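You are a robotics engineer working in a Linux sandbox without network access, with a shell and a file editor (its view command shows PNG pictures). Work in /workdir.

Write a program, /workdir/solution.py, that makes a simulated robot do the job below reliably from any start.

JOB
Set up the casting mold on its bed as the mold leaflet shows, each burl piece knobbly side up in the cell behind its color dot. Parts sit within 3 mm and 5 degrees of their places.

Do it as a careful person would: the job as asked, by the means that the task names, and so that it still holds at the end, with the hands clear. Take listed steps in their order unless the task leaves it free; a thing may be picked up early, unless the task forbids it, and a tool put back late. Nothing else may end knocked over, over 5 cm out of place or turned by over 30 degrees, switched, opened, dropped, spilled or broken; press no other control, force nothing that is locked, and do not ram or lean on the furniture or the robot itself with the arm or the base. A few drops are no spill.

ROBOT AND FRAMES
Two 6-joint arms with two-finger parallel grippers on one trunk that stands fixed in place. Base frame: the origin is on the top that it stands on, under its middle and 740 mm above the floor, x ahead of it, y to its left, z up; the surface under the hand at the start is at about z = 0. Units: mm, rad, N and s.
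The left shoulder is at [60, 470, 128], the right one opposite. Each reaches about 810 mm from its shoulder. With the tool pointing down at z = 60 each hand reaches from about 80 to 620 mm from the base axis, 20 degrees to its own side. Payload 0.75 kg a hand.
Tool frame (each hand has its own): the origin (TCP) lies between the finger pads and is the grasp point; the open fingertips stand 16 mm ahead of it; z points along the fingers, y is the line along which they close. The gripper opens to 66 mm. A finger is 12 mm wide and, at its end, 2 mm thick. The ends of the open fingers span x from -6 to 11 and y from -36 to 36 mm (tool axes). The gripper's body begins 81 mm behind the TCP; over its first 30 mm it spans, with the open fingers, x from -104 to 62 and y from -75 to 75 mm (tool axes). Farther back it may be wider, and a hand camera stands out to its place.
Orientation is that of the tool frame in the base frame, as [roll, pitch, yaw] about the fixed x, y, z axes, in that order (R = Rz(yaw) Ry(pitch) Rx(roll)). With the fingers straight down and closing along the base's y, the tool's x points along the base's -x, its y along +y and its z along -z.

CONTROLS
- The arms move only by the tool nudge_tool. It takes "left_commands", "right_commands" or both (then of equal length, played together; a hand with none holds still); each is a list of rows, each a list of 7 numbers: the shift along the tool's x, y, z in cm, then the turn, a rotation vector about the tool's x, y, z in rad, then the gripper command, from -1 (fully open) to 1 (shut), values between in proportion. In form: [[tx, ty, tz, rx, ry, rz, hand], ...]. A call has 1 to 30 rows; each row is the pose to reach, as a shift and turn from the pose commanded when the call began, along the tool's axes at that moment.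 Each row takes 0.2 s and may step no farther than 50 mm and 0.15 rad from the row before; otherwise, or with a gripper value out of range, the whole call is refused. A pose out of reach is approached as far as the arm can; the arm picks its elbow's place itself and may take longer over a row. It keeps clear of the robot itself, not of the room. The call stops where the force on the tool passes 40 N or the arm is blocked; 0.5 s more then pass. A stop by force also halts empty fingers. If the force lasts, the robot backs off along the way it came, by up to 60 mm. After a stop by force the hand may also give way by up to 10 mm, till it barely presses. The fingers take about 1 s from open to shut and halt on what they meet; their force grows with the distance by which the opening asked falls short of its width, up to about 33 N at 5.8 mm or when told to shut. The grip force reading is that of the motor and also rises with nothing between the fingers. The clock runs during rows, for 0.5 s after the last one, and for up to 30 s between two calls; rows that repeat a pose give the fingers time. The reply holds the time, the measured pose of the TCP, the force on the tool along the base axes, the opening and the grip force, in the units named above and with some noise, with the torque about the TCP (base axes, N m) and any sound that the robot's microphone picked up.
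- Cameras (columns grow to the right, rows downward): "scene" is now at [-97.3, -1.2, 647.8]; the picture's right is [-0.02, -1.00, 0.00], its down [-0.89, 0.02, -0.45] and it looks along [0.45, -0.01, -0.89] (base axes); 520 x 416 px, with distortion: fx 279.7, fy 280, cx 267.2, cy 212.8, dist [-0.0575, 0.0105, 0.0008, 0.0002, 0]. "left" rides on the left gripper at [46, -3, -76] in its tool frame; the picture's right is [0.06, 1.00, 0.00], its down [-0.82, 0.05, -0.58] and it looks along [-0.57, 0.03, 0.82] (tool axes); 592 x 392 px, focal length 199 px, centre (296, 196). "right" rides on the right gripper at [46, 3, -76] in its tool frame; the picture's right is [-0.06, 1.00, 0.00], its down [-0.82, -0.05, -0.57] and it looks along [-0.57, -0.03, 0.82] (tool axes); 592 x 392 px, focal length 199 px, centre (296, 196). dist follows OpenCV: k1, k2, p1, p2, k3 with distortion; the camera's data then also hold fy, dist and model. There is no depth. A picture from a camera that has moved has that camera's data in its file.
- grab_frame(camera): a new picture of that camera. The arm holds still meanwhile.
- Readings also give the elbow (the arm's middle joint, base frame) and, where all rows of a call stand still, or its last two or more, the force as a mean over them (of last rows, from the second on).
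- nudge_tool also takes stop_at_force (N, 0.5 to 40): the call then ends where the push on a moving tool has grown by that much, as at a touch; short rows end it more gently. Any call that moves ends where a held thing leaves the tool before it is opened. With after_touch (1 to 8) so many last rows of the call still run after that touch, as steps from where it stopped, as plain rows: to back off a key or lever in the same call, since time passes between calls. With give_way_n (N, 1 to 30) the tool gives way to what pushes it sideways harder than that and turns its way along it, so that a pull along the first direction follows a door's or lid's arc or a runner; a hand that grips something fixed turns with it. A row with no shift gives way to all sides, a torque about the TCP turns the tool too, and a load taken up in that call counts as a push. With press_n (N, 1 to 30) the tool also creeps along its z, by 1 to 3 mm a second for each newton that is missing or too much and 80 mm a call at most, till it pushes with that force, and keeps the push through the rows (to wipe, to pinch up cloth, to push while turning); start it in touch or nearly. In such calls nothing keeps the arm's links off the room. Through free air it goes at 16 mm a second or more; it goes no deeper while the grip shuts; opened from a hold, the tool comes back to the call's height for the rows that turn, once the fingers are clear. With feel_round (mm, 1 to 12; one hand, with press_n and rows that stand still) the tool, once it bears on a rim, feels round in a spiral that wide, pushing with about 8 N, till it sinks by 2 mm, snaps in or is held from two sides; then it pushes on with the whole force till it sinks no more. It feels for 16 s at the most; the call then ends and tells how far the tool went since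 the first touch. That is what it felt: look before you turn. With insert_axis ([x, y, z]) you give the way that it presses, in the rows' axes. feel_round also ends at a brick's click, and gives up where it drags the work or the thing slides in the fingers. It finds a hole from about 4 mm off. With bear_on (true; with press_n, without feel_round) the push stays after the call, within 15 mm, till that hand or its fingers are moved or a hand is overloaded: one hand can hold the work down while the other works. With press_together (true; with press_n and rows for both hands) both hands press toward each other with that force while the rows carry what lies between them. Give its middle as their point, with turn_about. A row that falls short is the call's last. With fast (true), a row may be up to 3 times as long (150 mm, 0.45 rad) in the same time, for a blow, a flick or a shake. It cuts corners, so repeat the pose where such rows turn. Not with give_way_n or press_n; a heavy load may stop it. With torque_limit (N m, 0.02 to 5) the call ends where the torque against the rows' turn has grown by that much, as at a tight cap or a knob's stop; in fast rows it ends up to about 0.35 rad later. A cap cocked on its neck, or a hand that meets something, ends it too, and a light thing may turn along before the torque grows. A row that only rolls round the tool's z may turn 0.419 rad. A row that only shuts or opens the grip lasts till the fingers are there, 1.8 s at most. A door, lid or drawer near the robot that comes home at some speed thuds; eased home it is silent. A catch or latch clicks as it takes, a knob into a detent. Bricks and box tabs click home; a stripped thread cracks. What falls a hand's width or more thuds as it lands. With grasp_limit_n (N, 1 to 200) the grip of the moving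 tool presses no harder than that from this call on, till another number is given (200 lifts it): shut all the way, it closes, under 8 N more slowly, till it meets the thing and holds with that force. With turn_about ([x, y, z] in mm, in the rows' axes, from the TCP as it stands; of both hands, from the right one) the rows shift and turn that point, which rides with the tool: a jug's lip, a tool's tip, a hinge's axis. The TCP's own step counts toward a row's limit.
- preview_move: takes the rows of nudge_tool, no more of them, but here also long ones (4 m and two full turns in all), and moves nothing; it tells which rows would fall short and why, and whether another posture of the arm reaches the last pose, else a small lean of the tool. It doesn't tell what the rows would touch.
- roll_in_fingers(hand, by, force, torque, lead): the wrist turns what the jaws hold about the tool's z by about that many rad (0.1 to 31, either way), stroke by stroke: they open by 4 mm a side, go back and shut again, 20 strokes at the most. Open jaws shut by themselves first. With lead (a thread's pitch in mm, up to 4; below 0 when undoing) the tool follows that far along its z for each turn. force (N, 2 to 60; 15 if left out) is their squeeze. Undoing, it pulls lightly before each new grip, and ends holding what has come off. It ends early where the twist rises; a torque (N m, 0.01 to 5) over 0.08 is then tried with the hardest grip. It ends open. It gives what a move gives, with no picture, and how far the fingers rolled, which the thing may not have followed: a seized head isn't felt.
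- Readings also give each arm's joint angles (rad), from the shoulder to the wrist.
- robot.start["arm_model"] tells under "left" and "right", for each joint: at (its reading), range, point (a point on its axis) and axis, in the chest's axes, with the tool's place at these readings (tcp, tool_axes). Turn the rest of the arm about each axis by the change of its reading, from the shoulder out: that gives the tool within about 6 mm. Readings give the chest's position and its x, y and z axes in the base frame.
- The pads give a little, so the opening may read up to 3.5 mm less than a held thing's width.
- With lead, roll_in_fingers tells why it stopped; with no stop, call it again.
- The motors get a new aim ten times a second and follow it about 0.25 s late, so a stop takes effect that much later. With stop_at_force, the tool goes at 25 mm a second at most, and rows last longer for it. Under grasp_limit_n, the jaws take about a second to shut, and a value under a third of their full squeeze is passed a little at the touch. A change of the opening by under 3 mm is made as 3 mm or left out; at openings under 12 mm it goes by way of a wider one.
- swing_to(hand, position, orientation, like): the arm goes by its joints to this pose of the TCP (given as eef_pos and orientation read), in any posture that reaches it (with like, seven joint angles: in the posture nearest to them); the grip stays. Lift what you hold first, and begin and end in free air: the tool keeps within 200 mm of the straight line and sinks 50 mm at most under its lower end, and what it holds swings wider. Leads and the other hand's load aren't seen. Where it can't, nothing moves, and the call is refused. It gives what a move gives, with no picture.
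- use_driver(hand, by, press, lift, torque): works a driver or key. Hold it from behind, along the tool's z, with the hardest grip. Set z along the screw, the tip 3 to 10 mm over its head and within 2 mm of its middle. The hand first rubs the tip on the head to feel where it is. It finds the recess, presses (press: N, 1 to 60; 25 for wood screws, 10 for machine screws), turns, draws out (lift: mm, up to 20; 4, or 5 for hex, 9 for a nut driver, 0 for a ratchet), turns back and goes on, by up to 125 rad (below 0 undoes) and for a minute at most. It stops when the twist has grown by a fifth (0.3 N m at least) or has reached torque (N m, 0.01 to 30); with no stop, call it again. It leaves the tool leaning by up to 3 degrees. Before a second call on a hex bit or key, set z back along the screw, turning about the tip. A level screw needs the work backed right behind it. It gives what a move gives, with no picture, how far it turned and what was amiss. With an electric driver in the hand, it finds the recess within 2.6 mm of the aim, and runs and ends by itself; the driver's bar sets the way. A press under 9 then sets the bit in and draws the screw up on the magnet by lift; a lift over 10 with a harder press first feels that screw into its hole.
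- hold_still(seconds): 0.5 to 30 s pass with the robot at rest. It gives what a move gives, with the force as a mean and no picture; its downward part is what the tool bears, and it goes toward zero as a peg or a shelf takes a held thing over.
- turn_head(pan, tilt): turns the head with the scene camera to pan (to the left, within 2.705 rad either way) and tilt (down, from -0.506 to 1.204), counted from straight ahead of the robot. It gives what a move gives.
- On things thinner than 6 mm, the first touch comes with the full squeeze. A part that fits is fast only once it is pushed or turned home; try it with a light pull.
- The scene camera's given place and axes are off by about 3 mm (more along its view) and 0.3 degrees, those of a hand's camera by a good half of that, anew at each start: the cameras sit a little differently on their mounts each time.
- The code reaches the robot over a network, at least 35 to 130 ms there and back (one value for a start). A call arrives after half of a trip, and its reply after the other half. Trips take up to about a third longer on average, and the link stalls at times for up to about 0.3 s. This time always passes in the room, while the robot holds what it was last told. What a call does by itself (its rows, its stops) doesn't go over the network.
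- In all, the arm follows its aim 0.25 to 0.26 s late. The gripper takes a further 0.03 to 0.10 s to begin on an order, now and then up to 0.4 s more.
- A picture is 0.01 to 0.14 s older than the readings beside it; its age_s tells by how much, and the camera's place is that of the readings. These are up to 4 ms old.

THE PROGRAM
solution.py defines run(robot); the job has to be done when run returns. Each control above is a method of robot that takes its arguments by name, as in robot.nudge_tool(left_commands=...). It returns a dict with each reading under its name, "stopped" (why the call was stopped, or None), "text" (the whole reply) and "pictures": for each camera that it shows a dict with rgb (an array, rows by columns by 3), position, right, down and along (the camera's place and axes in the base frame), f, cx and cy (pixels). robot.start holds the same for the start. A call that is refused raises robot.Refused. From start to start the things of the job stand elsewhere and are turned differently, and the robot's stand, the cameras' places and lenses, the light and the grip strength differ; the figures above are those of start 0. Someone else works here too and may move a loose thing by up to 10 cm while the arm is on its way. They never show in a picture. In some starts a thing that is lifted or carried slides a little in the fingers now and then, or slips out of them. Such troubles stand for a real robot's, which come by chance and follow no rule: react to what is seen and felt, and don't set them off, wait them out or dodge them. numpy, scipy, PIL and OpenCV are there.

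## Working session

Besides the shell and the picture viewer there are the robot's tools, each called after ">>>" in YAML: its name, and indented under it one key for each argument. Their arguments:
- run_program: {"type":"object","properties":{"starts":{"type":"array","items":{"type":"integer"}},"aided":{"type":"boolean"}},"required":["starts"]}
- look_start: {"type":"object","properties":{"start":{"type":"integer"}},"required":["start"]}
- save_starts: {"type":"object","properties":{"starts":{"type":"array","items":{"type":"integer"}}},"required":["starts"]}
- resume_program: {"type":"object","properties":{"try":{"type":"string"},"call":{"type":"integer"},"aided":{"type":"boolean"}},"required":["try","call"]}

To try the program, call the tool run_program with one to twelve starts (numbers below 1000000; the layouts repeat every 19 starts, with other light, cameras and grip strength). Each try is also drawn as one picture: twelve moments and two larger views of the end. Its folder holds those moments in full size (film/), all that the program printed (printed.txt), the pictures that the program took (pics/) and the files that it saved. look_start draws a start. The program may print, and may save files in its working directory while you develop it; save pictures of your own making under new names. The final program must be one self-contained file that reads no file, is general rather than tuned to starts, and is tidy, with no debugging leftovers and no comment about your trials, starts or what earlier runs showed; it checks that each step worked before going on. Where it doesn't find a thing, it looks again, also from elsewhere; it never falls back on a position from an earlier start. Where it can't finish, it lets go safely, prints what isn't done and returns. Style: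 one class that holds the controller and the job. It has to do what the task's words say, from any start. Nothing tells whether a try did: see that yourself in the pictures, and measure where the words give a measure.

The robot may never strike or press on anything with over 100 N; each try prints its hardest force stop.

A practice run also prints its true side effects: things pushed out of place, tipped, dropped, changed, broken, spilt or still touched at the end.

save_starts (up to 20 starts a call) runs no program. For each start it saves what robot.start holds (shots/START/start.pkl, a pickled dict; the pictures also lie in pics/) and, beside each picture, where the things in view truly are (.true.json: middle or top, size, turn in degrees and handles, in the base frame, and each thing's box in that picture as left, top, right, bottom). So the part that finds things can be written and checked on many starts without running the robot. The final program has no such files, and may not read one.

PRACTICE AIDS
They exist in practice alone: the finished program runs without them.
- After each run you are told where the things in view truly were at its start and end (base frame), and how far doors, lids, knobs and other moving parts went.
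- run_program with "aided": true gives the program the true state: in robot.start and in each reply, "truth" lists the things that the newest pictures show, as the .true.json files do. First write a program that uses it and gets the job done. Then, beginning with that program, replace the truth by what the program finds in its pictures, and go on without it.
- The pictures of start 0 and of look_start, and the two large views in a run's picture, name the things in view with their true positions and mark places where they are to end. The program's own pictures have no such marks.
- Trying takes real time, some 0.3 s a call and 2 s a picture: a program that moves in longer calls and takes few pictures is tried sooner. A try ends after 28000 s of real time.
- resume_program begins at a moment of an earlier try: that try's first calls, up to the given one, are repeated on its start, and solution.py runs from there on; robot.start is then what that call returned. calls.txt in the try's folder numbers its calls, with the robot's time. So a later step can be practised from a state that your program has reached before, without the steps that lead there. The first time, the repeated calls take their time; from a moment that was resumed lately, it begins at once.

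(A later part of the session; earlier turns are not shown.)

View /workdir/tmp/z.png

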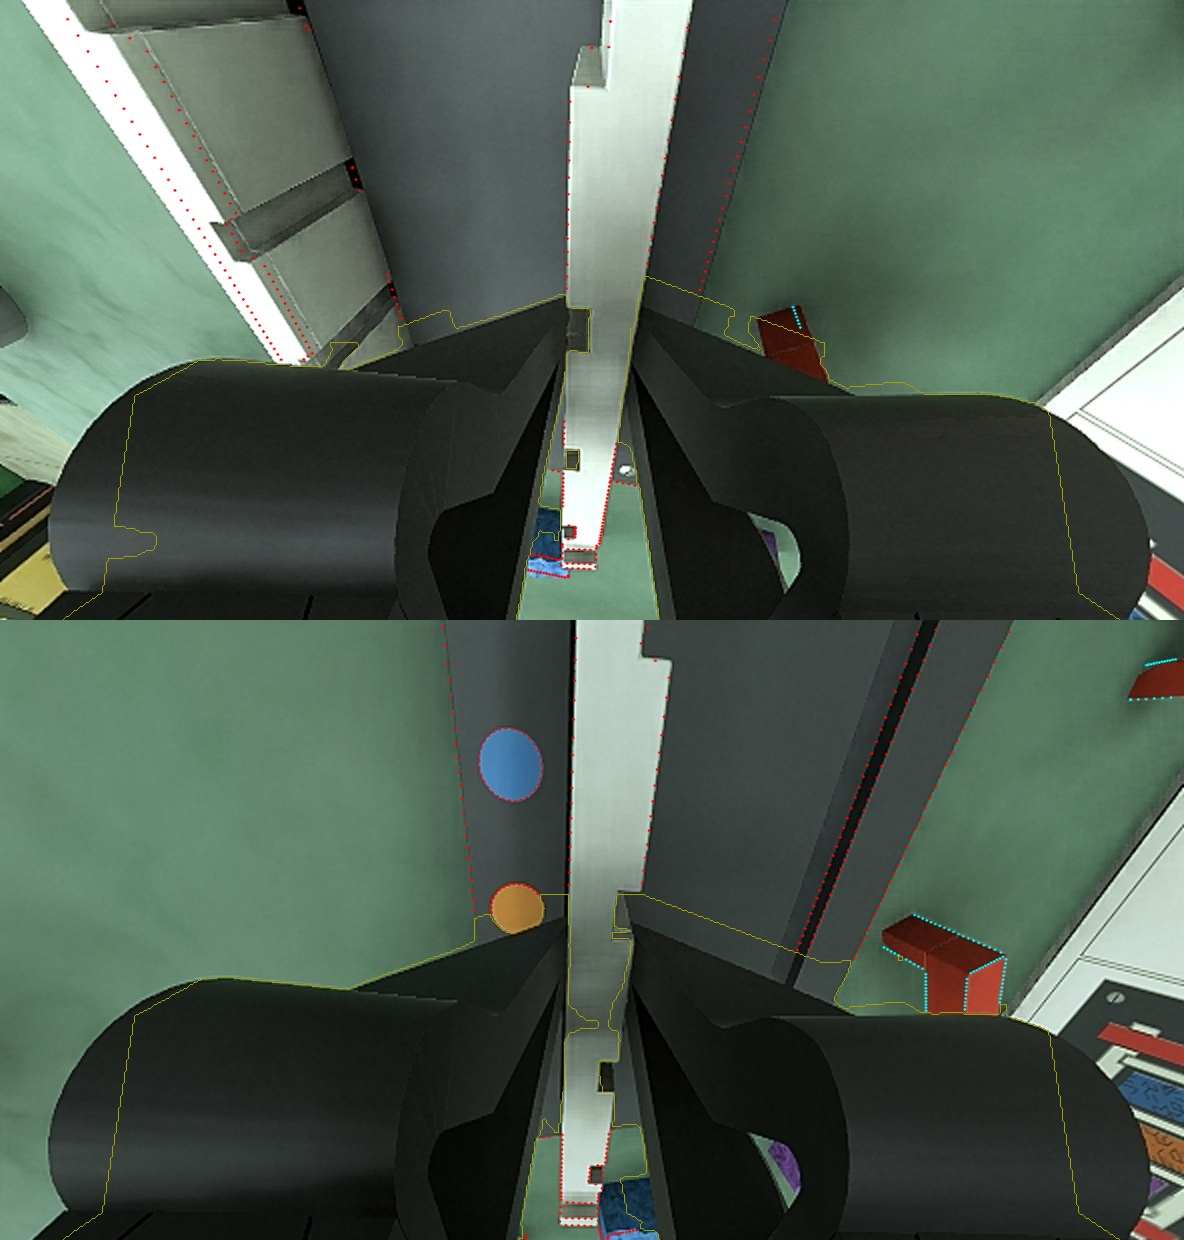

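```bash
cd /workdir && ls && wc -l src/*.py && cat build.sh && cat src/a_vision.py
```

```text
__pycache__
ba.py
build.sh
burls.py
crop.py
dev0.py
e1.py
e2.py
e3.py
e4.py
e5.py
e6.py
ed1.py
ed2.py
ed3.py
ed4.py
ed5.py
ed6.py
edit.py
fin.py
hooks.py
keep
kin0.py
mold.py
mont.py
pics
plot.py
replay.py
res.sh
rj.py
runs
seg.sh
shots
side.py
slides.py
solution.py
src
start0
sumry.sh
t1.py
t10.py
t11.py
t12.py
t13.py
t14.py
t15.py
t16.py
t17.py
t18.py
t19.py
t2.py
t20.py
t21.py
t22.py
t23.py
t24.py
t25.py
t26.py
t27.py
t28.py
t29.py
t3.py
t30.py
t31.py
t32.py
t33.py
t34.py
t35.py
t36.py
t37.py
t38.py
t39.py
t4.py
t40.py
t41.py
t42.py
t43.py
t44.py
t45.py
t5.py
t6.py
t7.py
t8.py
t9.py
tmp
vis0.py
x_drop.py
x_fall.py
x_slip.py
zoom.py
  517 src/a_vision.py
   88 src/b_arm.py
 1080 src/c_job.py
 1685 total
#!/bin/bash
cd /workdir; cat src/a_vision.py src/b_arm.py src/c_job.py > mold.py
if [ "$1" = final ]; then cp mold.py solution.py; else (echo "import os; os.environ['OPENBLAS_NUM_THREADS']='1'"; cat mold.py hooks.py $1) > solution.py; fi
python -c "import solution" && wc -l mold.py
"""Set up the casting mold: two walls, four dividers, three burl pieces, two yokes.

The scene camera finds the parts roughly. The hand cameras fit box models of the bed and the
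parts to the edges in their pictures; each view of the bed also calibrates that arm. A part is
measured in the fingers, steered over its seat, felt into it and checked there by a picture.
Lengths are in mm, angles in rad, and poses are 4 x 4 matrices in the base frame.
"""
from functools import partial
from itertools import permutations, product
from types import SimpleNamespace as Record

import cv2
import numpy as np
from scipy.spatial.distance import cdist
from scipy.spatial.transform import Rotation

PI = np.pi
HANDS = ('left', 'right')


# ------------------------------------------------------------------ poses

def pose(position=(0, 0, 0), rotation=None):
    result = np.eye(4)
    result[:3, 3] = position
    if rotation is not None:
        result[:3, :3] = rotation
    return result


def shift(x=0, y=0, z=0):
    return pose((x, y, z))


def turn(x=0, y=0, z=0):
    """The pose that turns by this rotation vector."""
    return pose(rotation=cv2.Rodrigues(np.array([x, y, z], float))[0])


def inverse(frame):
    return pose(-frame[:3, :3].T @ frame[:3, 3], frame[:3, :3].T)


def carry(frame, points):
    """Points that are given in a frame, in the axes that the frame is given in."""
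    return np.asarray(points) @ frame[:3, :3].T + frame[:3, 3]


def motion(twist, pivot=(0, 0, 0)):
    """The rigid motion that turns by twist[3:] about the pivot and shifts by twist[:3]."""
    return pose(np.add(pivot, twist[:3])) @ turn(*twist[3:]) @ pose(np.negative(pivot))


def offset(frame, origin):
    """The twist about its own origin that takes one pose (origin) to another (frame)."""
    rotation = Rotation.from_matrix(frame[:3, :3] @ origin[:3, :3].T)
    return np.r_[frame[:3, 3] - origin[:3, 3], rotation.as_rotvec()]


def spread(sigmas, frame=None):
    """The covariance of a twist whose six sigmas are given along a frame's axes."""
    axes = np.eye(6) if frame is None else np.kron(np.eye(2), frame[:3, :3])
    return (axes * np.square(sigmas)) @ axes.T


# ------------------------------------------------------------------ the things of the job

MAT, SLATE, WHITE, RED = (95, 130, 105), (72, 75, 80), (225, 239, 242), (190, 70, 55)
WOOD = (165, 143, 95)
DYES = {'blue': (66, 124, 185), 'orange': (195, 130, 55), 'purple': (130, 88, 170)}
MAT_TOP, RACK_FLOOR, GROOVE_FLOOR, BED_TOP = 1.1, 5, 8.4, 14.1
WALL_Y, SLOT_X, CELL_X, NOTCH_X = 41, (-57, -19, 19, 57), (-38, 0, 38), 73
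WALL_HEIGHT, NOTCH_FLOOR, YOKE_LEG = 46, 41, 23


def creases(boxes):
    """The ends of the creases of a union of boxes."""
    grid = [np.unique(boxes[:, axis]) for axis in range(3)]
    cells = np.stack(np.meshgrid(*[(g[1:] + g[:-1]) / 2 for g in grid], indexing='ij'), -1)
    cells = cells[..., None, :]
    solid = np.pad(((cells > boxes[..., 0]) & (cells < boxes[..., 1])).all(-1).any(-1), 1)
    lines = []
    for a, b, c in ((0, 1, 2), (1, 2, 0), (2, 0, 1)):
        bend = np.diff(np.diff(solid.transpose(a, b, c).astype(int), axis=1), axis=2) != 0
        for j, k in zip(*np.nonzero(bend.any(0))):
            for ends in grid[a][np.flatnonzero(np.diff(bend[:, j, k]))].reshape(-1, 2):
                line = np.zeros((2, 3))
                line[:, a], line[:, b], line[:, c] = ends, grid[b][j], grid[c][k]
                lines.append(line)
    return lines


def ring(x, y, z):
    """The sides of a level polygon with these corners."""
    corners = np.c_[x, y, np.full(len(x), z)]
    return list(zip(corners, np.roll(corners, 1, axis=0)))


def make_shape(kind, colour, boxes, dots=(), lines=(), steps=(2, 2, 2), rough=0):
    """A model made of boxes, long along its x and standing on its z = 0, with dots on top.

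    Its creases and the further lines are sampled at a step that depends on their direction.
    Its top may be rough by so many mm.
    """
    boxes = np.array(boxes, float).reshape(-1, 3, 2)
    low, high = boxes[..., 0].min(0), boxes[..., 1].max(0)
    lines = creases(boxes) + list(lines)
    angles = np.linspace(0, 2 * PI, 32, endpoint=False)
    for x, y, radius, _ in dots:
        lines += ring(x + radius * np.cos(angles), y + radius * np.sin(angles), high[2] + .4)
    points, directions = [], []
    for first, last in lines:
        length = np.linalg.norm(last - first)
        direction = (last - first) / length
        step = steps[np.abs(direction).argmax()]
        count = max(1, int((length - 1) / step))
        points += [(first + last) / 2 + (k - (count - 1) / 2) * step * direction for k in range(count)]
        directions += [direction] * count
    corners = np.array([(x, y, z) for x in (low[0], high[0]) for y in (low[1], high[1])
                        for z in (low[2], high[2])])
    points = np.array(points)
    return Record(kind=kind, colour=np.array(colour, float), boxes=boxes, dots=dots,
                  points=points, directions=np.array(directions), corners=corners,
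                  slack=rough * (points[:, 2] > high[2] - 3), size=high - low, middle=(low + high) / 2)


def make_bed(dyes):
    """The bed with dots of these dyes, from left to right."""
    lands = ((-75, -WALL_Y - 6.5), (-WALL_Y + 6.5, WALL_Y - 6.5), (WALL_Y + 6.5, 70))
    boxes = [(-110, 110, -75, 70, MAT_TOP, GROOVE_FLOOR)]
    boxes += [(-110, 110, *land, MAT_TOP, BED_TOP) for land in lands]
    boxes += [(*end, -75, 70, MAT_TOP, BED_TOP) for end in ((-110, -85.5), (85.5, 110))]
    dots = [(x, -62, 8, dye) for x, dye in zip(CELL_X, dyes)]
    return make_shape('bed', SLATE, boxes, dots, steps=(3, 3, 3))


def make_wall():
    """The slots are in the wall's +y face."""
    inner, outer = NOTCH_X - 7.5, NOTCH_X + 7.5
    cuts = [-85, -outer, -inner, *(x + s for x in SLOT_X for s in (-4.5, 4.5)), inner, outer, 85]
    boxes = [(*land, -6, 6, 0, WALL_HEIGHT) for land in np.reshape(cuts, (-1, 2))]
    boxes += [(-inner, inner, -6, 2, 0, WALL_HEIGHT), (-85, -inner, -6, 6, 0, NOTCH_FLOOR),
              (inner, 85, -6, 6, 0, NOTCH_FLOOR)]
    return make_shape('wall', WHITE, boxes)


BED, WALL = make_bed(DYES), make_wall()
DIVIDER = make_shape('divider', WHITE, [(-38.5, 38.5, -4, 4, 0, 39)], steps=(2, .5, 2),
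                     lines=ring((-37.5, 37.5, 37.5, -37.5), (-3, -3, 3, 3), 40))  # a bevelled top
YOKE = make_shape('yoke', RED, [(-57, 57, -6.8, 6.8, YOKE_LEG, 40), (-57, -48, -6.8, 6.8, 0, 40),
                                (48, 57, -6.8, 6.8, 0, 40)], steps=(2, 1, 2))
BURLS = {dye: make_shape('burl', colour, [(-29, 29, -12.5, 12.5, 0, 31)], rough=1)
         for dye, colour in DYES.items()}

UPRIGHT, LYING, ON_END = turn(), turn(x=PI / 2), turn(y=PI / 2)
RESTS = (UPRIGHT, LYING, inverse(LYING), ON_END, inverse(ON_END), LYING @ LYING)


def about_middle(shape, rotation):
    """A rotation of a shape about its middle, as a pose in the shape's frame."""
    return pose(shape.middle) @ rotation @ pose(-shape.middle)


def resting(shape, rest):
    """The shape on the plane z = 0, turned from upright by one of the RESTS."""
    return shift(z=np.abs(rest[2, :3]) @ shape.size / 2) @ rest @ pose(-shape.middle)


def rest_of(frame):
    """Which of the RESTS a pose is nearest to."""
    return max(RESTS, key=lambda rest: rest[2, :3] @ frame[2, :3])


def tilt_of(frame):
    return np.arccos(min(rest_of(frame)[2, :3] @ frame[2, :3], 1))


def stands(frame):
    return rest_of(frame) is UPRIGHT and tilt_of(frame) < .12


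# ------------------------------------------------------------------ pictures

def hue(rgb):
    light = np.log(np.maximum(rgb, 8))
    return light[..., ::2] - light[..., 1:2]


def make_view(picture):
    """A picture without distortion and colour cast, with its camera's pose as it is read."""
    lens = np.array([[picture['f'], 0, picture['cx']],
                     [0, picture.get('fy', picture['f']), picture['cy']], [0, 0, 1]], float)
    rgb = picture['rgb']
    if 'dist' in picture:
        rgb = cv2.undistort(rgb, lens, np.array(picture['dist'], float))
    else:
        lens[:2, 2] -= .5
    image = rgb.astype(np.float32)
    red, green, blue = image.transpose(2, 0, 1)
    mat = (green > 1.15 * red) & (green > 1.08 * blue) & (green > 60)
    if mat.sum() > 1500:
        image *= (MAT / np.median(image[mat], axis=0)).astype(np.float32)
    axes = np.array([picture['right'], picture['down'], picture['along']]).T
    return Record(image=image, focal=np.diag(lens)[:2], centre=lens[:2, 2],
                  camera=pose(picture['position'], Rotation.from_matrix(axes).as_matrix()),
                  clear=np.ones(image.shape[:2], np.float32), only=None)


def mask_fingers(view, gap):
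    """Mark the part of a hand camera's picture that the fingers cover."""
    shut = np.array([(0, 152), (-85, 189), (-132, 184), (-180, 215), (-195, 310), (-330, 395),
                     (-42, 395), (-31, 370), (-2, 190)])
    wide = np.array([(-69, 148), (-235, 184), (-297, 177), (-380, 200), (-400, 310), (-500, 395),
                     (-183, 395), (-135, 340), (-67, 170)])
    outline = shut + (wide - shut) * gap / 66
    cover = np.zeros(view.clear.shape, np.uint8)
    for side in (1, -1):
        cv2.fillPoly(cover, [np.int32(outline * (side, 1) + (view.centre[0], 0))], 1)
    dark = cv2.GaussianBlur(view.image.max(2), (0, 0), 1) < 80
    cover = cv2.erode(cover, np.ones((17, 17))) | (cv2.dilate(cover, np.ones((27, 27))) & dark)
    view.clear = 1 - cv2.dilate(cover, np.ones((3, 3))).astype(np.float32)


def project(view, points):
    """Pixels and depths of points."""
    local = carry(inverse(view.camera), points)
    depth = np.maximum(local[..., 2:], 1e-3)
    return local[..., :2] / depth * view.focal + view.centre, depth[..., 0]


def rays(view, pixels):
    local = np.c_[(pixels - view.centre) / view.focal, np.ones(len(pixels))]
    return local @ view.camera[:3, :3].T


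def at_height(view, pixels, height):
    """The points at a height that these pixels look at."""
    ray, eye = rays(view, pixels), view.camera[:3, 3]
    return eye + ray * ((height - eye[2]) / np.minimum(ray[:, 2], -1e-3))[:, None]


def sample(image, pixels, how=cv2.INTER_LINEAR):
    """The image's values at a 2D array of pixels; zero outside of it."""
    return cv2.remap(image, pixels.astype(np.float32), None, how)


def trace(view, pixels, bodies):
    """Depth and expected colour at these pixels."""
    ray = rays(view, pixels)
    depth, colour = np.full(len(ray), 1e6), np.tile(np.array(MAT, float), (len(ray), 1))
    for body in bodies:
        outline, ahead = project(view, carry(body.pose, body.shape.corners))
        near = np.arange(len(ray))
        if ahead.min() > 1:
            near = near[((pixels >= outline.min(0)) & (pixels <= outline.max(0))).all(1)]
        eye = carry(inverse(body.pose), view.camera[:3, 3])
        local = ray[near] @ body.pose[:3, :3] + 1e-9
        low, high = ((body.shape.boxes[..., k] - eye).T[:, :, None] / local.T[:, None]
                     for k in (0, 1))
        entry = np.minimum(low, high)
        inside = entry.max(0)
        inside[(inside > np.maximum(low, high).min(0)) | (inside < 0)] = 2e6
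        hit = np.flatnonzero(inside.min(0) < depth[near])
        box = inside[:, hit].argmin(0)
        depth[near[hit]] = inside[box, hit]
        upward = np.abs(body.pose[2, entry[:, box, hit].argmax(0)])
        colour[near[hit]] = body.shape.colour * (.55 + .45 * upward[:, None])
        spot = eye + local[hit] * inside[box, hit, None]
        for x, y, radius, dye in body.shape.dots:
            colour[near[hit[np.hypot(spot[:, 0] - x, spot[:, 1] - y) < radius]]] = DYES[dye]
        if view.only:
            colour[near[hit]] = body.shape.colour if body.shape is view.only else MAT
    return depth, colour


def visible_edges(view, targets, bodies, blind=False):
    """The targets' crease points that should show as a clean step of colour.

    Blind, all points in sight are given, and no step is foretold for them.
    """
    points = np.vstack([carry(t.pose, t.shape.points) for t in targets])
    points[:, 2] = np.maximum(points[:, 2], MAT_TOP)
    along = np.vstack([t.shape.directions @ t.pose[:3, :3].T for t in targets])
    pixels, depth = project(view, points)
    blur = np.hypot(1, np.hstack([t.shape.slack for t in targets]) * view.focal[0] / depth)
    tangent = project(view, points + .1 * along)[0] - pixels
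    length = np.linalg.norm(tangent, axis=1)
    inside = (pixels > 3).all(1) & (pixels < np.array(view.clear.shape[::-1]) - 4).all(1)
    keep = np.flatnonzero(inside & (depth > 15) & (length * depth > .02 * view.focal[0]))
    keep = keep[trace(view, pixels[keep], bodies)[0] > depth[keep] - 1.5]
    normals = tangent[keep, ::-1] * (1, -1) / length[keep, None]
    if blind:
        return Record(points=points[keep], pixels=pixels[keep], normals=normals, blur=blur[keep],
                      contrast=None)
    across = pixels[keep] + np.array([-2.2, -.3, .3, 2.2])[:, None, None] * normals
    colours = trace(view, across.reshape(-1, 2), bodies)[1].reshape(4, -1, 3)
    steps = np.diff(colours, axis=0)
    size = np.linalg.norm(steps, axis=2)
    column, row = across.round().astype(int).transpose(2, 0, 1)
    good = (size[1] > 20) & (size[0] < 10) & (size[2] < 10) & view.clear[row, column].all(0)
    keep = keep[good]
    return Record(points=points[keep], pixels=pixels[keep], normals=normals[good], blur=blur[keep],
                  contrast=steps[1, good],
                  tint=np.linalg.norm(hue(colours[2, good]) - hue(colours[1, good]), axis=1))


def edge_finder(view, edges, reach):
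    """A function from shifts along the edges' normals to the way left to the nearest real edge.

    Both are counted in units of the edges' blur.
    """
    ticks = np.arange(-2 * reach - 3, 2 * reach + 4) / 2
    line = edges.pixels[:, None] + ticks[:, None] * edges.normals[:, None]
    side = edges.normals[:, None, ::-1] * (1, -1)
    profile = sum(sample(view.image, line + k * side, cv2.INTER_CUBIC) for k in (-1, 0, 1)) / 3
    if edges.contrast is None:
        step = np.linalg.norm(profile[:, 3:-1] - profile[:, 1:-3], axis=2)
        real = step[:, 1:-1] > 12
    else:
        change = profile[:, 4:] - profile[:, :-4]
        expected = np.linalg.norm(edges.contrast, axis=1)[:, None]
        step = np.einsum('nsc,nc->ns', change, edges.contrast / expected)
        clear, hues = sample(view.clear, line) > .5, hue(profile)
        tint = np.linalg.norm(hues[:, 6:] - hues[:, :-6], axis=2)
        real = ((step > np.maximum(.2 * expected, .6 * np.linalg.norm(change, axis=2)))[:, 1:-1]
                & (tint >= .22 * edges.tint[:, None]) & clear[:, 5:-1] & clear[:, 1:-5])
    before, here, after = step[:, :-2], step[:, 1:-1], step[:, 2:]
    peak = real & (here >= before) & (here > after)
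    ticks = ticks[3:-3]
    place = ticks + .25 * (before - after) / np.minimum(before - 2 * here + after, -1e-6)
    left = np.maximum.accumulate(np.where(peak, place, -1e3), axis=1)
    right = np.minimum.accumulate(np.where(peak, place, 1e3)[:, ::-1], axis=1)[:, ::-1]
    nearest = np.where(ticks - left < right - ticks, left, right)
    rows = np.arange(len(nearest))

    def way_left(shifts):
        columns = np.clip(2 * (shifts * edges.blur + reach) + .5, 0, 4 * reach).astype(int)
        return nearest[rows, columns] / edges.blur - shifts
    return way_left


def align(view, targets, bodies, pivot, prior, noise=.7, blind=False):
    """The twist about the pivot that lays the targets' edges on those of the picture.

    prior is the covariance of that twist. The result holds the twist, its covariance, how many
    edge points were expected and matched, and the same for the patches of the picture that they
    lie in (extent and cover).
    """
    stiffness = np.linalg.inv(prior)
    twist, moved = np.zeros(6), Record(**vars(view))
    for limit in (45, 6, 3):
        moved.camera = inverse(motion(twist, pivot)) @ view.camera
        edges = visible_edges(moved, targets, bodies, blind)
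        if len(edges.pixels) < 10:
            return Record(twist=np.zeros(6), spread=prior, matched=0, expected=0, share=0,
                          cover=0, extent=0)
        local = carry(inverse(moved.camera), edges.points)
        pull = edges.normals * view.focal / local[:, 2:]
        pull = np.c_[pull, -(pull * local[:, :2]).sum(1) / local[:, 2]] @ moved.camera[:3, :3].T
        jacobian = np.c_[pull, np.cross(edges.points - pivot, pull)]
        sigma = np.sqrt(np.einsum('ni,ij,nj->n', jacobian, prior, jacobian))
        reach = int(np.clip(3.5 * np.percentile(sigma, 80) + 2, 3, limit))
        way_left = edge_finder(moved, edges, reach + int(2 * edges.blur.max() - 2))
        jacobian /= edges.blur[:, None]
        steps = np.zeros((1, 6))
        if reach > 6:
            draws = np.random.default_rng(0).multivariate_normal(twist, 2 * prior, 60 * reach)
            votes = np.exp(-np.square(way_left(draws @ jacobian.T) / (1 + reach / 8))).sum(1)
            steps = np.vstack([steps, draws[np.argsort(-votes)[:12]]])
        for width in np.geomspace(1 + reach / 5, .8, 7):
            miss = way_left(steps @ jacobian.T)
            weighted = jacobian.T / (noise * (1 + np.square(miss / width)))[:, None] ** 2
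            hessian = weighted @ jacobian + stiffness
            force = weighted @ miss[..., None] - stiffness @ (twist + steps)[..., None]
            steps = steps + np.linalg.solve(hessian, force)[..., 0]
        hits = np.exp(-np.square(way_left(steps @ jacobian.T) / 1.2))
        total = twist + steps
        best = np.argmax(hits.sum(1) - .5 * np.einsum('ni,ij,nj->n', total, stiffness, total))
        twist, hits = total[best], hits[best]
    _, patch, crowd = np.unique(edges.pixels // 4 @ (1, 1000), return_inverse=True, return_counts=True)
    return Record(twist=twist, spread=np.linalg.inv(hessian[best]), matched=hits.sum(),
                  expected=len(hits), share=hits.mean(), cover=hits @ (1 / crowd[patch]),
                  extent=len(crowd))


def hue_map(view, colour):
    """For each pixel, how much it has this colour's hue."""
    stray = np.linalg.norm(hue(view.image) - hue(colour), axis=2)
    return np.float32(np.exp(-(stray / (.55 * np.linalg.norm(hue(MAT) - hue(colour)))) ** 4))


def paint_map(view, colour):
    """For each pixel, how much it looks like a lit top face of this colour on the mat."""
    axis = np.subtract(colour, MAT)
    share = (view.image - np.float32(MAT)) @ axis / (axis @ axis)
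    return np.float32(np.clip(np.minimum(share, 2.4 - share), 0, 1) * hue_map(view, colour))


def stencil(view, shape):
    """The view with this shape's hue painted flat, and all else as bare mat."""
    cover = cv2.GaussianBlur(cv2.medianBlur(hue_map(view, shape.colour), 3), (0, 0), .6)
    image = np.float32(MAT + cover[..., None] * (shape.colour - MAT))
    return Record(**{**vars(view), 'image': image, 'only': shape})


def silhouette(view, body):
    """A mask of the body's bounding box in the picture."""
    mask = np.zeros(view.clear.shape, np.uint8)
    pixels = project(view, carry(body.pose, body.shape.corners))[0].clip(-5e3, 5e3)
    return cv2.fillConvexPoly(mask, cv2.convexHull(np.int32(pixels.round())), 1)


def hue_share(view, body, bodies):
    """How much of what should be seen of a body has the body's hue."""
    pixels = np.argwhere(silhouette(view, body) * view.clear > .5)[::5, ::-1]
    others = [other for other in bodies if other is not body]
    column, row = pixels[trace(view, pixels, [body])[0] < trace(view, pixels, others)[0]].T
    return hue_map(view, body.shape.colour)[row, column].sum() / (len(row) + 5)


def is_reversed(view, burl, bodies):
    """Whether a burl piece's outline is wavy at what is taken for its foot, and straight at its top."""
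    def bend(values):
        return np.abs(values[:-4] - 2 * values[2:-2] + values[4:])
    view = stencil(view, burl.shape)
    edges = visible_edges(view, [burl], bodies)
    edges.blur[:] = 1
    waves = bend(edge_finder(view, edges, 6)(np.zeros((1, len(edges.blur))))[0])
    in_line = (bend(edges.points).sum(1) < .01) & (waves < 8)
    heights = carry(inverse(burl.pose), edges.points[2:-2])[:, 2]
    foot, top = (waves[in_line & (np.abs(heights - end) < 1.2)] for end in (0, burl.shape.size[2]))
    return min(len(foot), len(top)) > 10 and top.mean() < .38 and foot.mean() > .45


def top_pattern(shape, rest):
    """42 points along the top of a resting shape, then 48 points just round it."""
    ends = carry(resting(shape, rest), shape.boxes.transpose(0, 2, 1))
    low, high = ends.min(1), ends.max(1)
    spots = np.random.default_rng(0).uniform(low.min(0) - 9, high.max(0) + 9, (3000, 3))
    outside = np.maximum(low - spots[:, None], spots[:, None] - high)[..., :2].max(2)
    distance = outside.min(1)
    spots[:, 2] = np.where(outside <= np.maximum(distance, 0)[:, None], high[:, 2], 0).max(1)
    inner = spots[distance < -1][:42]
    return np.vstack([inner[inner[:, 0].argsort()], spots[(distance > 3) & (distance < 8)][:48]])


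def search_top(view, paint, seeds, shape, rest, floor_at):
    """The best score, seed and pose of a resting shape whose top is centred on one of the seeds."""
    placed, pattern = resting(shape, rest), top_pattern(shape, rest)
    height = carry(placed, shape.corners)[:, 2].max()
    floor = floor_at(at_height(view, seeds, height + BED_TOP))
    feet = at_height(view, seeds, height + floor) - (0, 0, height)
    lopsided = shape is YOKE and rest is LYING
    best = Record(score=-2)
    for yaw in np.arange(0, 2 * PI if lopsided else PI, 5 / shape.size[0]):
        seen = sample(paint, project(view, feet[:, None] + carry(turn(z=yaw), pattern))[0])
        thirds = seen[:, :42].reshape(-1, 3, 14).mean(2)
        scores = (thirds.min(1) + thirds.mean(1)) / 2 - seen[:, 42:].mean(1)
        k = scores.argmax()
        if scores[k] > best.score:
            best = Record(score=scores[k], seed=k, pose=pose(feet[k]) @ turn(z=yaw) @ placed)
    return best


def seeds_in(view, paint):
    """A sample of the pixels of this paint that look at where the arms work."""
    pixels = np.argwhere(paint > .45)[:, ::-1].astype(float)
    spots = at_height(view, pixels, 30)
    pixels = pixels[(spots[:, 0] > -40) & (spots[:, 0] < 680) & (np.abs(spots[:, 1]) < 530)]
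    return np.random.default_rng(0).permutation(pixels)[:1200]


def find_bed(view):
    """The bed in the scene camera's picture, with its pose and the order of its dots, or None."""
    paint = np.minimum(1.7 * paint_map(view, SLATE), 1)
    seeds = seeds_in(view, cv2.blur(paint, (21, 21)) * .7)
    seeds = seeds[at_height(view, seeds, BED_TOP)[:, 0] > 120]
    if not len(seeds):
        return None
    rough = search_top(view, paint, seeds, BED, UPRIGHT, lambda spots: np.full(len(spots), MAT_TOP))
    choices = []
    for yaw in (0, PI):
        bed = Record(shape=BED, pose=rough.pose @ about_middle(BED, turn(z=yaw)))
        fit = align(view, [bed], [bed], bed.pose[:3, 3], spread((6, 6, .01, 1e-4, 1e-4, .05)))
        found = motion(fit.twist, bed.pose[:3, 3]) @ bed.pose
        dots = project(view, carry(found, [(x, y, BED_TOP) for x, y, _, _ in BED.dots]))[0]
        shown = {dye: sample(paint_map(view, colour), dots[None])[0] for dye, colour in DYES.items()}
        choices += [(np.mean([shown[dye][k] for k, dye in enumerate(dyes)]) * fit.share, found, dyes)
                    for dyes in permutations(DYES)]
    score, found, dyes = max(choices, key=lambda choice: choice[0])
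    return Record(shape=make_bed(dyes), pose=found) if score > .3 else None


def find_leaflets(view):
    """A mask of the big white sheets, and the foot line of the nearest one as two points."""
    white = np.uint8(paint_map(view, WHITE) > .4)
    _, labels, stats, middles = cv2.connectedComponentsWithStats(white)
    sheets, feet = np.zeros_like(white), []
    for label in 1 + np.flatnonzero(stats[1:, cv2.CC_STAT_AREA] > 1500):
        pixels = np.argwhere(labels == label)[:, ::-1]
        if at_height(view, pixels.astype(float), 0)[:, 0].max() < 750:
            continue
        lowest = np.array([(u, pixels[pixels[:, 0] == u, 1].max() + .5)
                           for u in np.unique(pixels[:, 0])])
        spots = at_height(view, lowest, 0)[:, :2]
        first, second = np.random.default_rng(0).choice(spots, (2, 300))
        normals = (second - first)[:, ::-1] * (1, -1) + 1e-6
        normals /= np.linalg.norm(normals, axis=1)[:, None]
        normals *= np.sign(normals[:, :1])
        behind = np.einsum('kni,ki->kn', spots - first[:, None], normals)
        best = ((np.abs(behind) < 5).sum(1) * (normals[:, 0] > .5)).argmax()
        ends = spots[np.abs(behind[best]) < 5][[0, -1]]
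        pixels = pixels[(at_height(view, pixels, 0)[:, :2] - first[best]) @ normals[best] > -4]
        if len(pixels) and np.linalg.norm(ends[1] - ends[0]) > 1:
            cv2.fillConvexPoly(sheets, cv2.convexHull(np.int32(pixels)), 1)
            feet.append(ends)
    return sheets, feet
```

```bash
cd /workdir && cat src/b_arm.py
```

```text
# ------------------------------------------------------------------ arms

UPPER_ARM, ELBOW_OFFSET, FOREARM, HAND_LENGTH = 300, 59.5, 300, 199.8
JOINT_LOW, JOINT_HIGH = (-3, -1.75, .1, -2.2, .3, -2.95), (3, 1.17, 2.9, 2.2, 2.15, 2.95)
FRICTION_LAG = np.array([1.8, 10, 5.5, 2, 2, 2]) * 1e-3
DOWN = turn(y=PI)
FINGERTIP, FULL_GAP, TRAVEL_HEIGHT = 16, 66, 92
CAMERA_MOUNT = {'left': shift(46.4, -2.8, -76) @ turn(-.4901, -.4618, 1.4598),
                'right': shift(46.4, 2.8, -76) @ turn(-.4691, -.4980, 1.5744)}

# Errors of an arm: joint offsets, two sags, its base, its camera's mount, and a local remainder.
ARM_SIGMAS = np.r_[[.03] * 6, [.008] * 2, [3] * 3, [.003] * 3, [.5] * 3, [.002] * 3,
                   [.5] * 3, [.002] * 3]
LOCAL = slice(20, 26)


def tool_pose(shoulder, angles):
    waist, lift, elbow, roll, bend, spin = angles
    return (pose(shoulder) @ turn(z=waist) @ turn(y=lift) @ shift(ELBOW_OFFSET, 0, UPPER_ARM)
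            @ turn(y=elbow) @ shift(z=FOREARM) @ turn(z=roll) @ turn(y=bend) @ turn(z=spin)
            @ shift(z=HAND_LENGTH))


def wrist_of(shoulder, tool):
    return tool[:3, 3] - HAND_LENGTH * tool[:3, 2] - shoulder


def joint_angles(shoulder, tool):
    wrist = wrist_of(shoulder, tool)
    upper, skew = np.hypot(UPPER_ARM, ELBOW_OFFSET), np.arctan2(ELBOW_OFFSET, UPPER_ARM)
    cosine = (wrist @ wrist - upper ** 2 - FOREARM ** 2) / (2 * upper * FOREARM)
    fold = np.arccos(np.clip(cosine, -1, .997))
    waist = np.arctan2(wrist[1], wrist[0])
    lift = (np.arctan2(np.hypot(*wrist[:2]), wrist[2]) - skew
            - np.arctan2(FOREARM * np.sin(fold), upper + FOREARM * np.cos(fold)))
    rest = (turn(z=waist) @ turn(y=lift + fold + skew))[:3, :3].T @ tool[:3, :3]
    return np.array([waist, lift, fold + skew, np.arctan2(rest[1, 2], rest[0, 2]),
                     np.arccos(np.clip(rest[2, 2], -1, 1)), np.arctan2(rest[2, 1], -rest[2, 0])])


def true_tool(arm, reading, errors=None):
    """Where the tool is when it reads like this."""
    errors = arm.errors if errors is None else errors
    angles = joint_angles(arm.shoulder, reading)
    plain = tool_pose(arm.shoulder, angles)
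    sag = np.hypot(*wrist_of(arm.shoulder, reading)[:2]) / 500, np.sin(angles[1] + angles[2])
    angles += errors[:6]
    angles[1:3] += errors[6:8] * sag
    return (motion(errors[8:14], (300, 0, 0)) @ tool_pose(arm.shoulder, angles)
            @ inverse(plain) @ reading @ motion(errors[LOCAL]))


def true_camera(arm, reading, errors=None):
    errors = arm.errors if errors is None else errors
    return true_tool(arm, reading, errors) @ CAMERA_MOUNT[arm.name] @ motion(errors[14:20])


def reading_for(arm, tool):
    """What the arm has to read for its tool to be at this pose."""
    reading = tool
    for _ in range(4):
        reading = reading @ inverse(true_tool(arm, reading)) @ tool
    return reading


def hand_points(gap):
    """Points on the fingers and the gripper's body, in the tool's frame."""
    points = [(x, y, z) for x in np.linspace(-104, 62, 7) for y in np.linspace(-75, 75, 6)
              for z in (-81, -125)]
    points += [(x, y, -68) for x in (35, 60) for y in (-20, 20)]
    for back in (0, 5, 10, 16, 24, 34, 46, 60, 75):
        width, thickness = 5 + .28 * back, 2 + .45 * back
        points += [(x, side * (gap / 2 + y), FINGERTIP - back) for side in (1, -1)
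                   for x in (-width, 0, width) for y in (0, thickness)]
    return np.array(points)


def distances(points, body):
    """From each point to the body; negative inside it."""
    local = carry(inverse(body.pose), points)[:, None]
    outside = np.maximum(body.shape.boxes[..., 0] - local, local - body.shape.boxes[..., 1])
    return (np.linalg.norm(np.maximum(outside, 0), axis=2) + np.minimum(outside.max(2), 0)).min(1)


def raised(frame, height):
    return shift(z=height) @ frame
```

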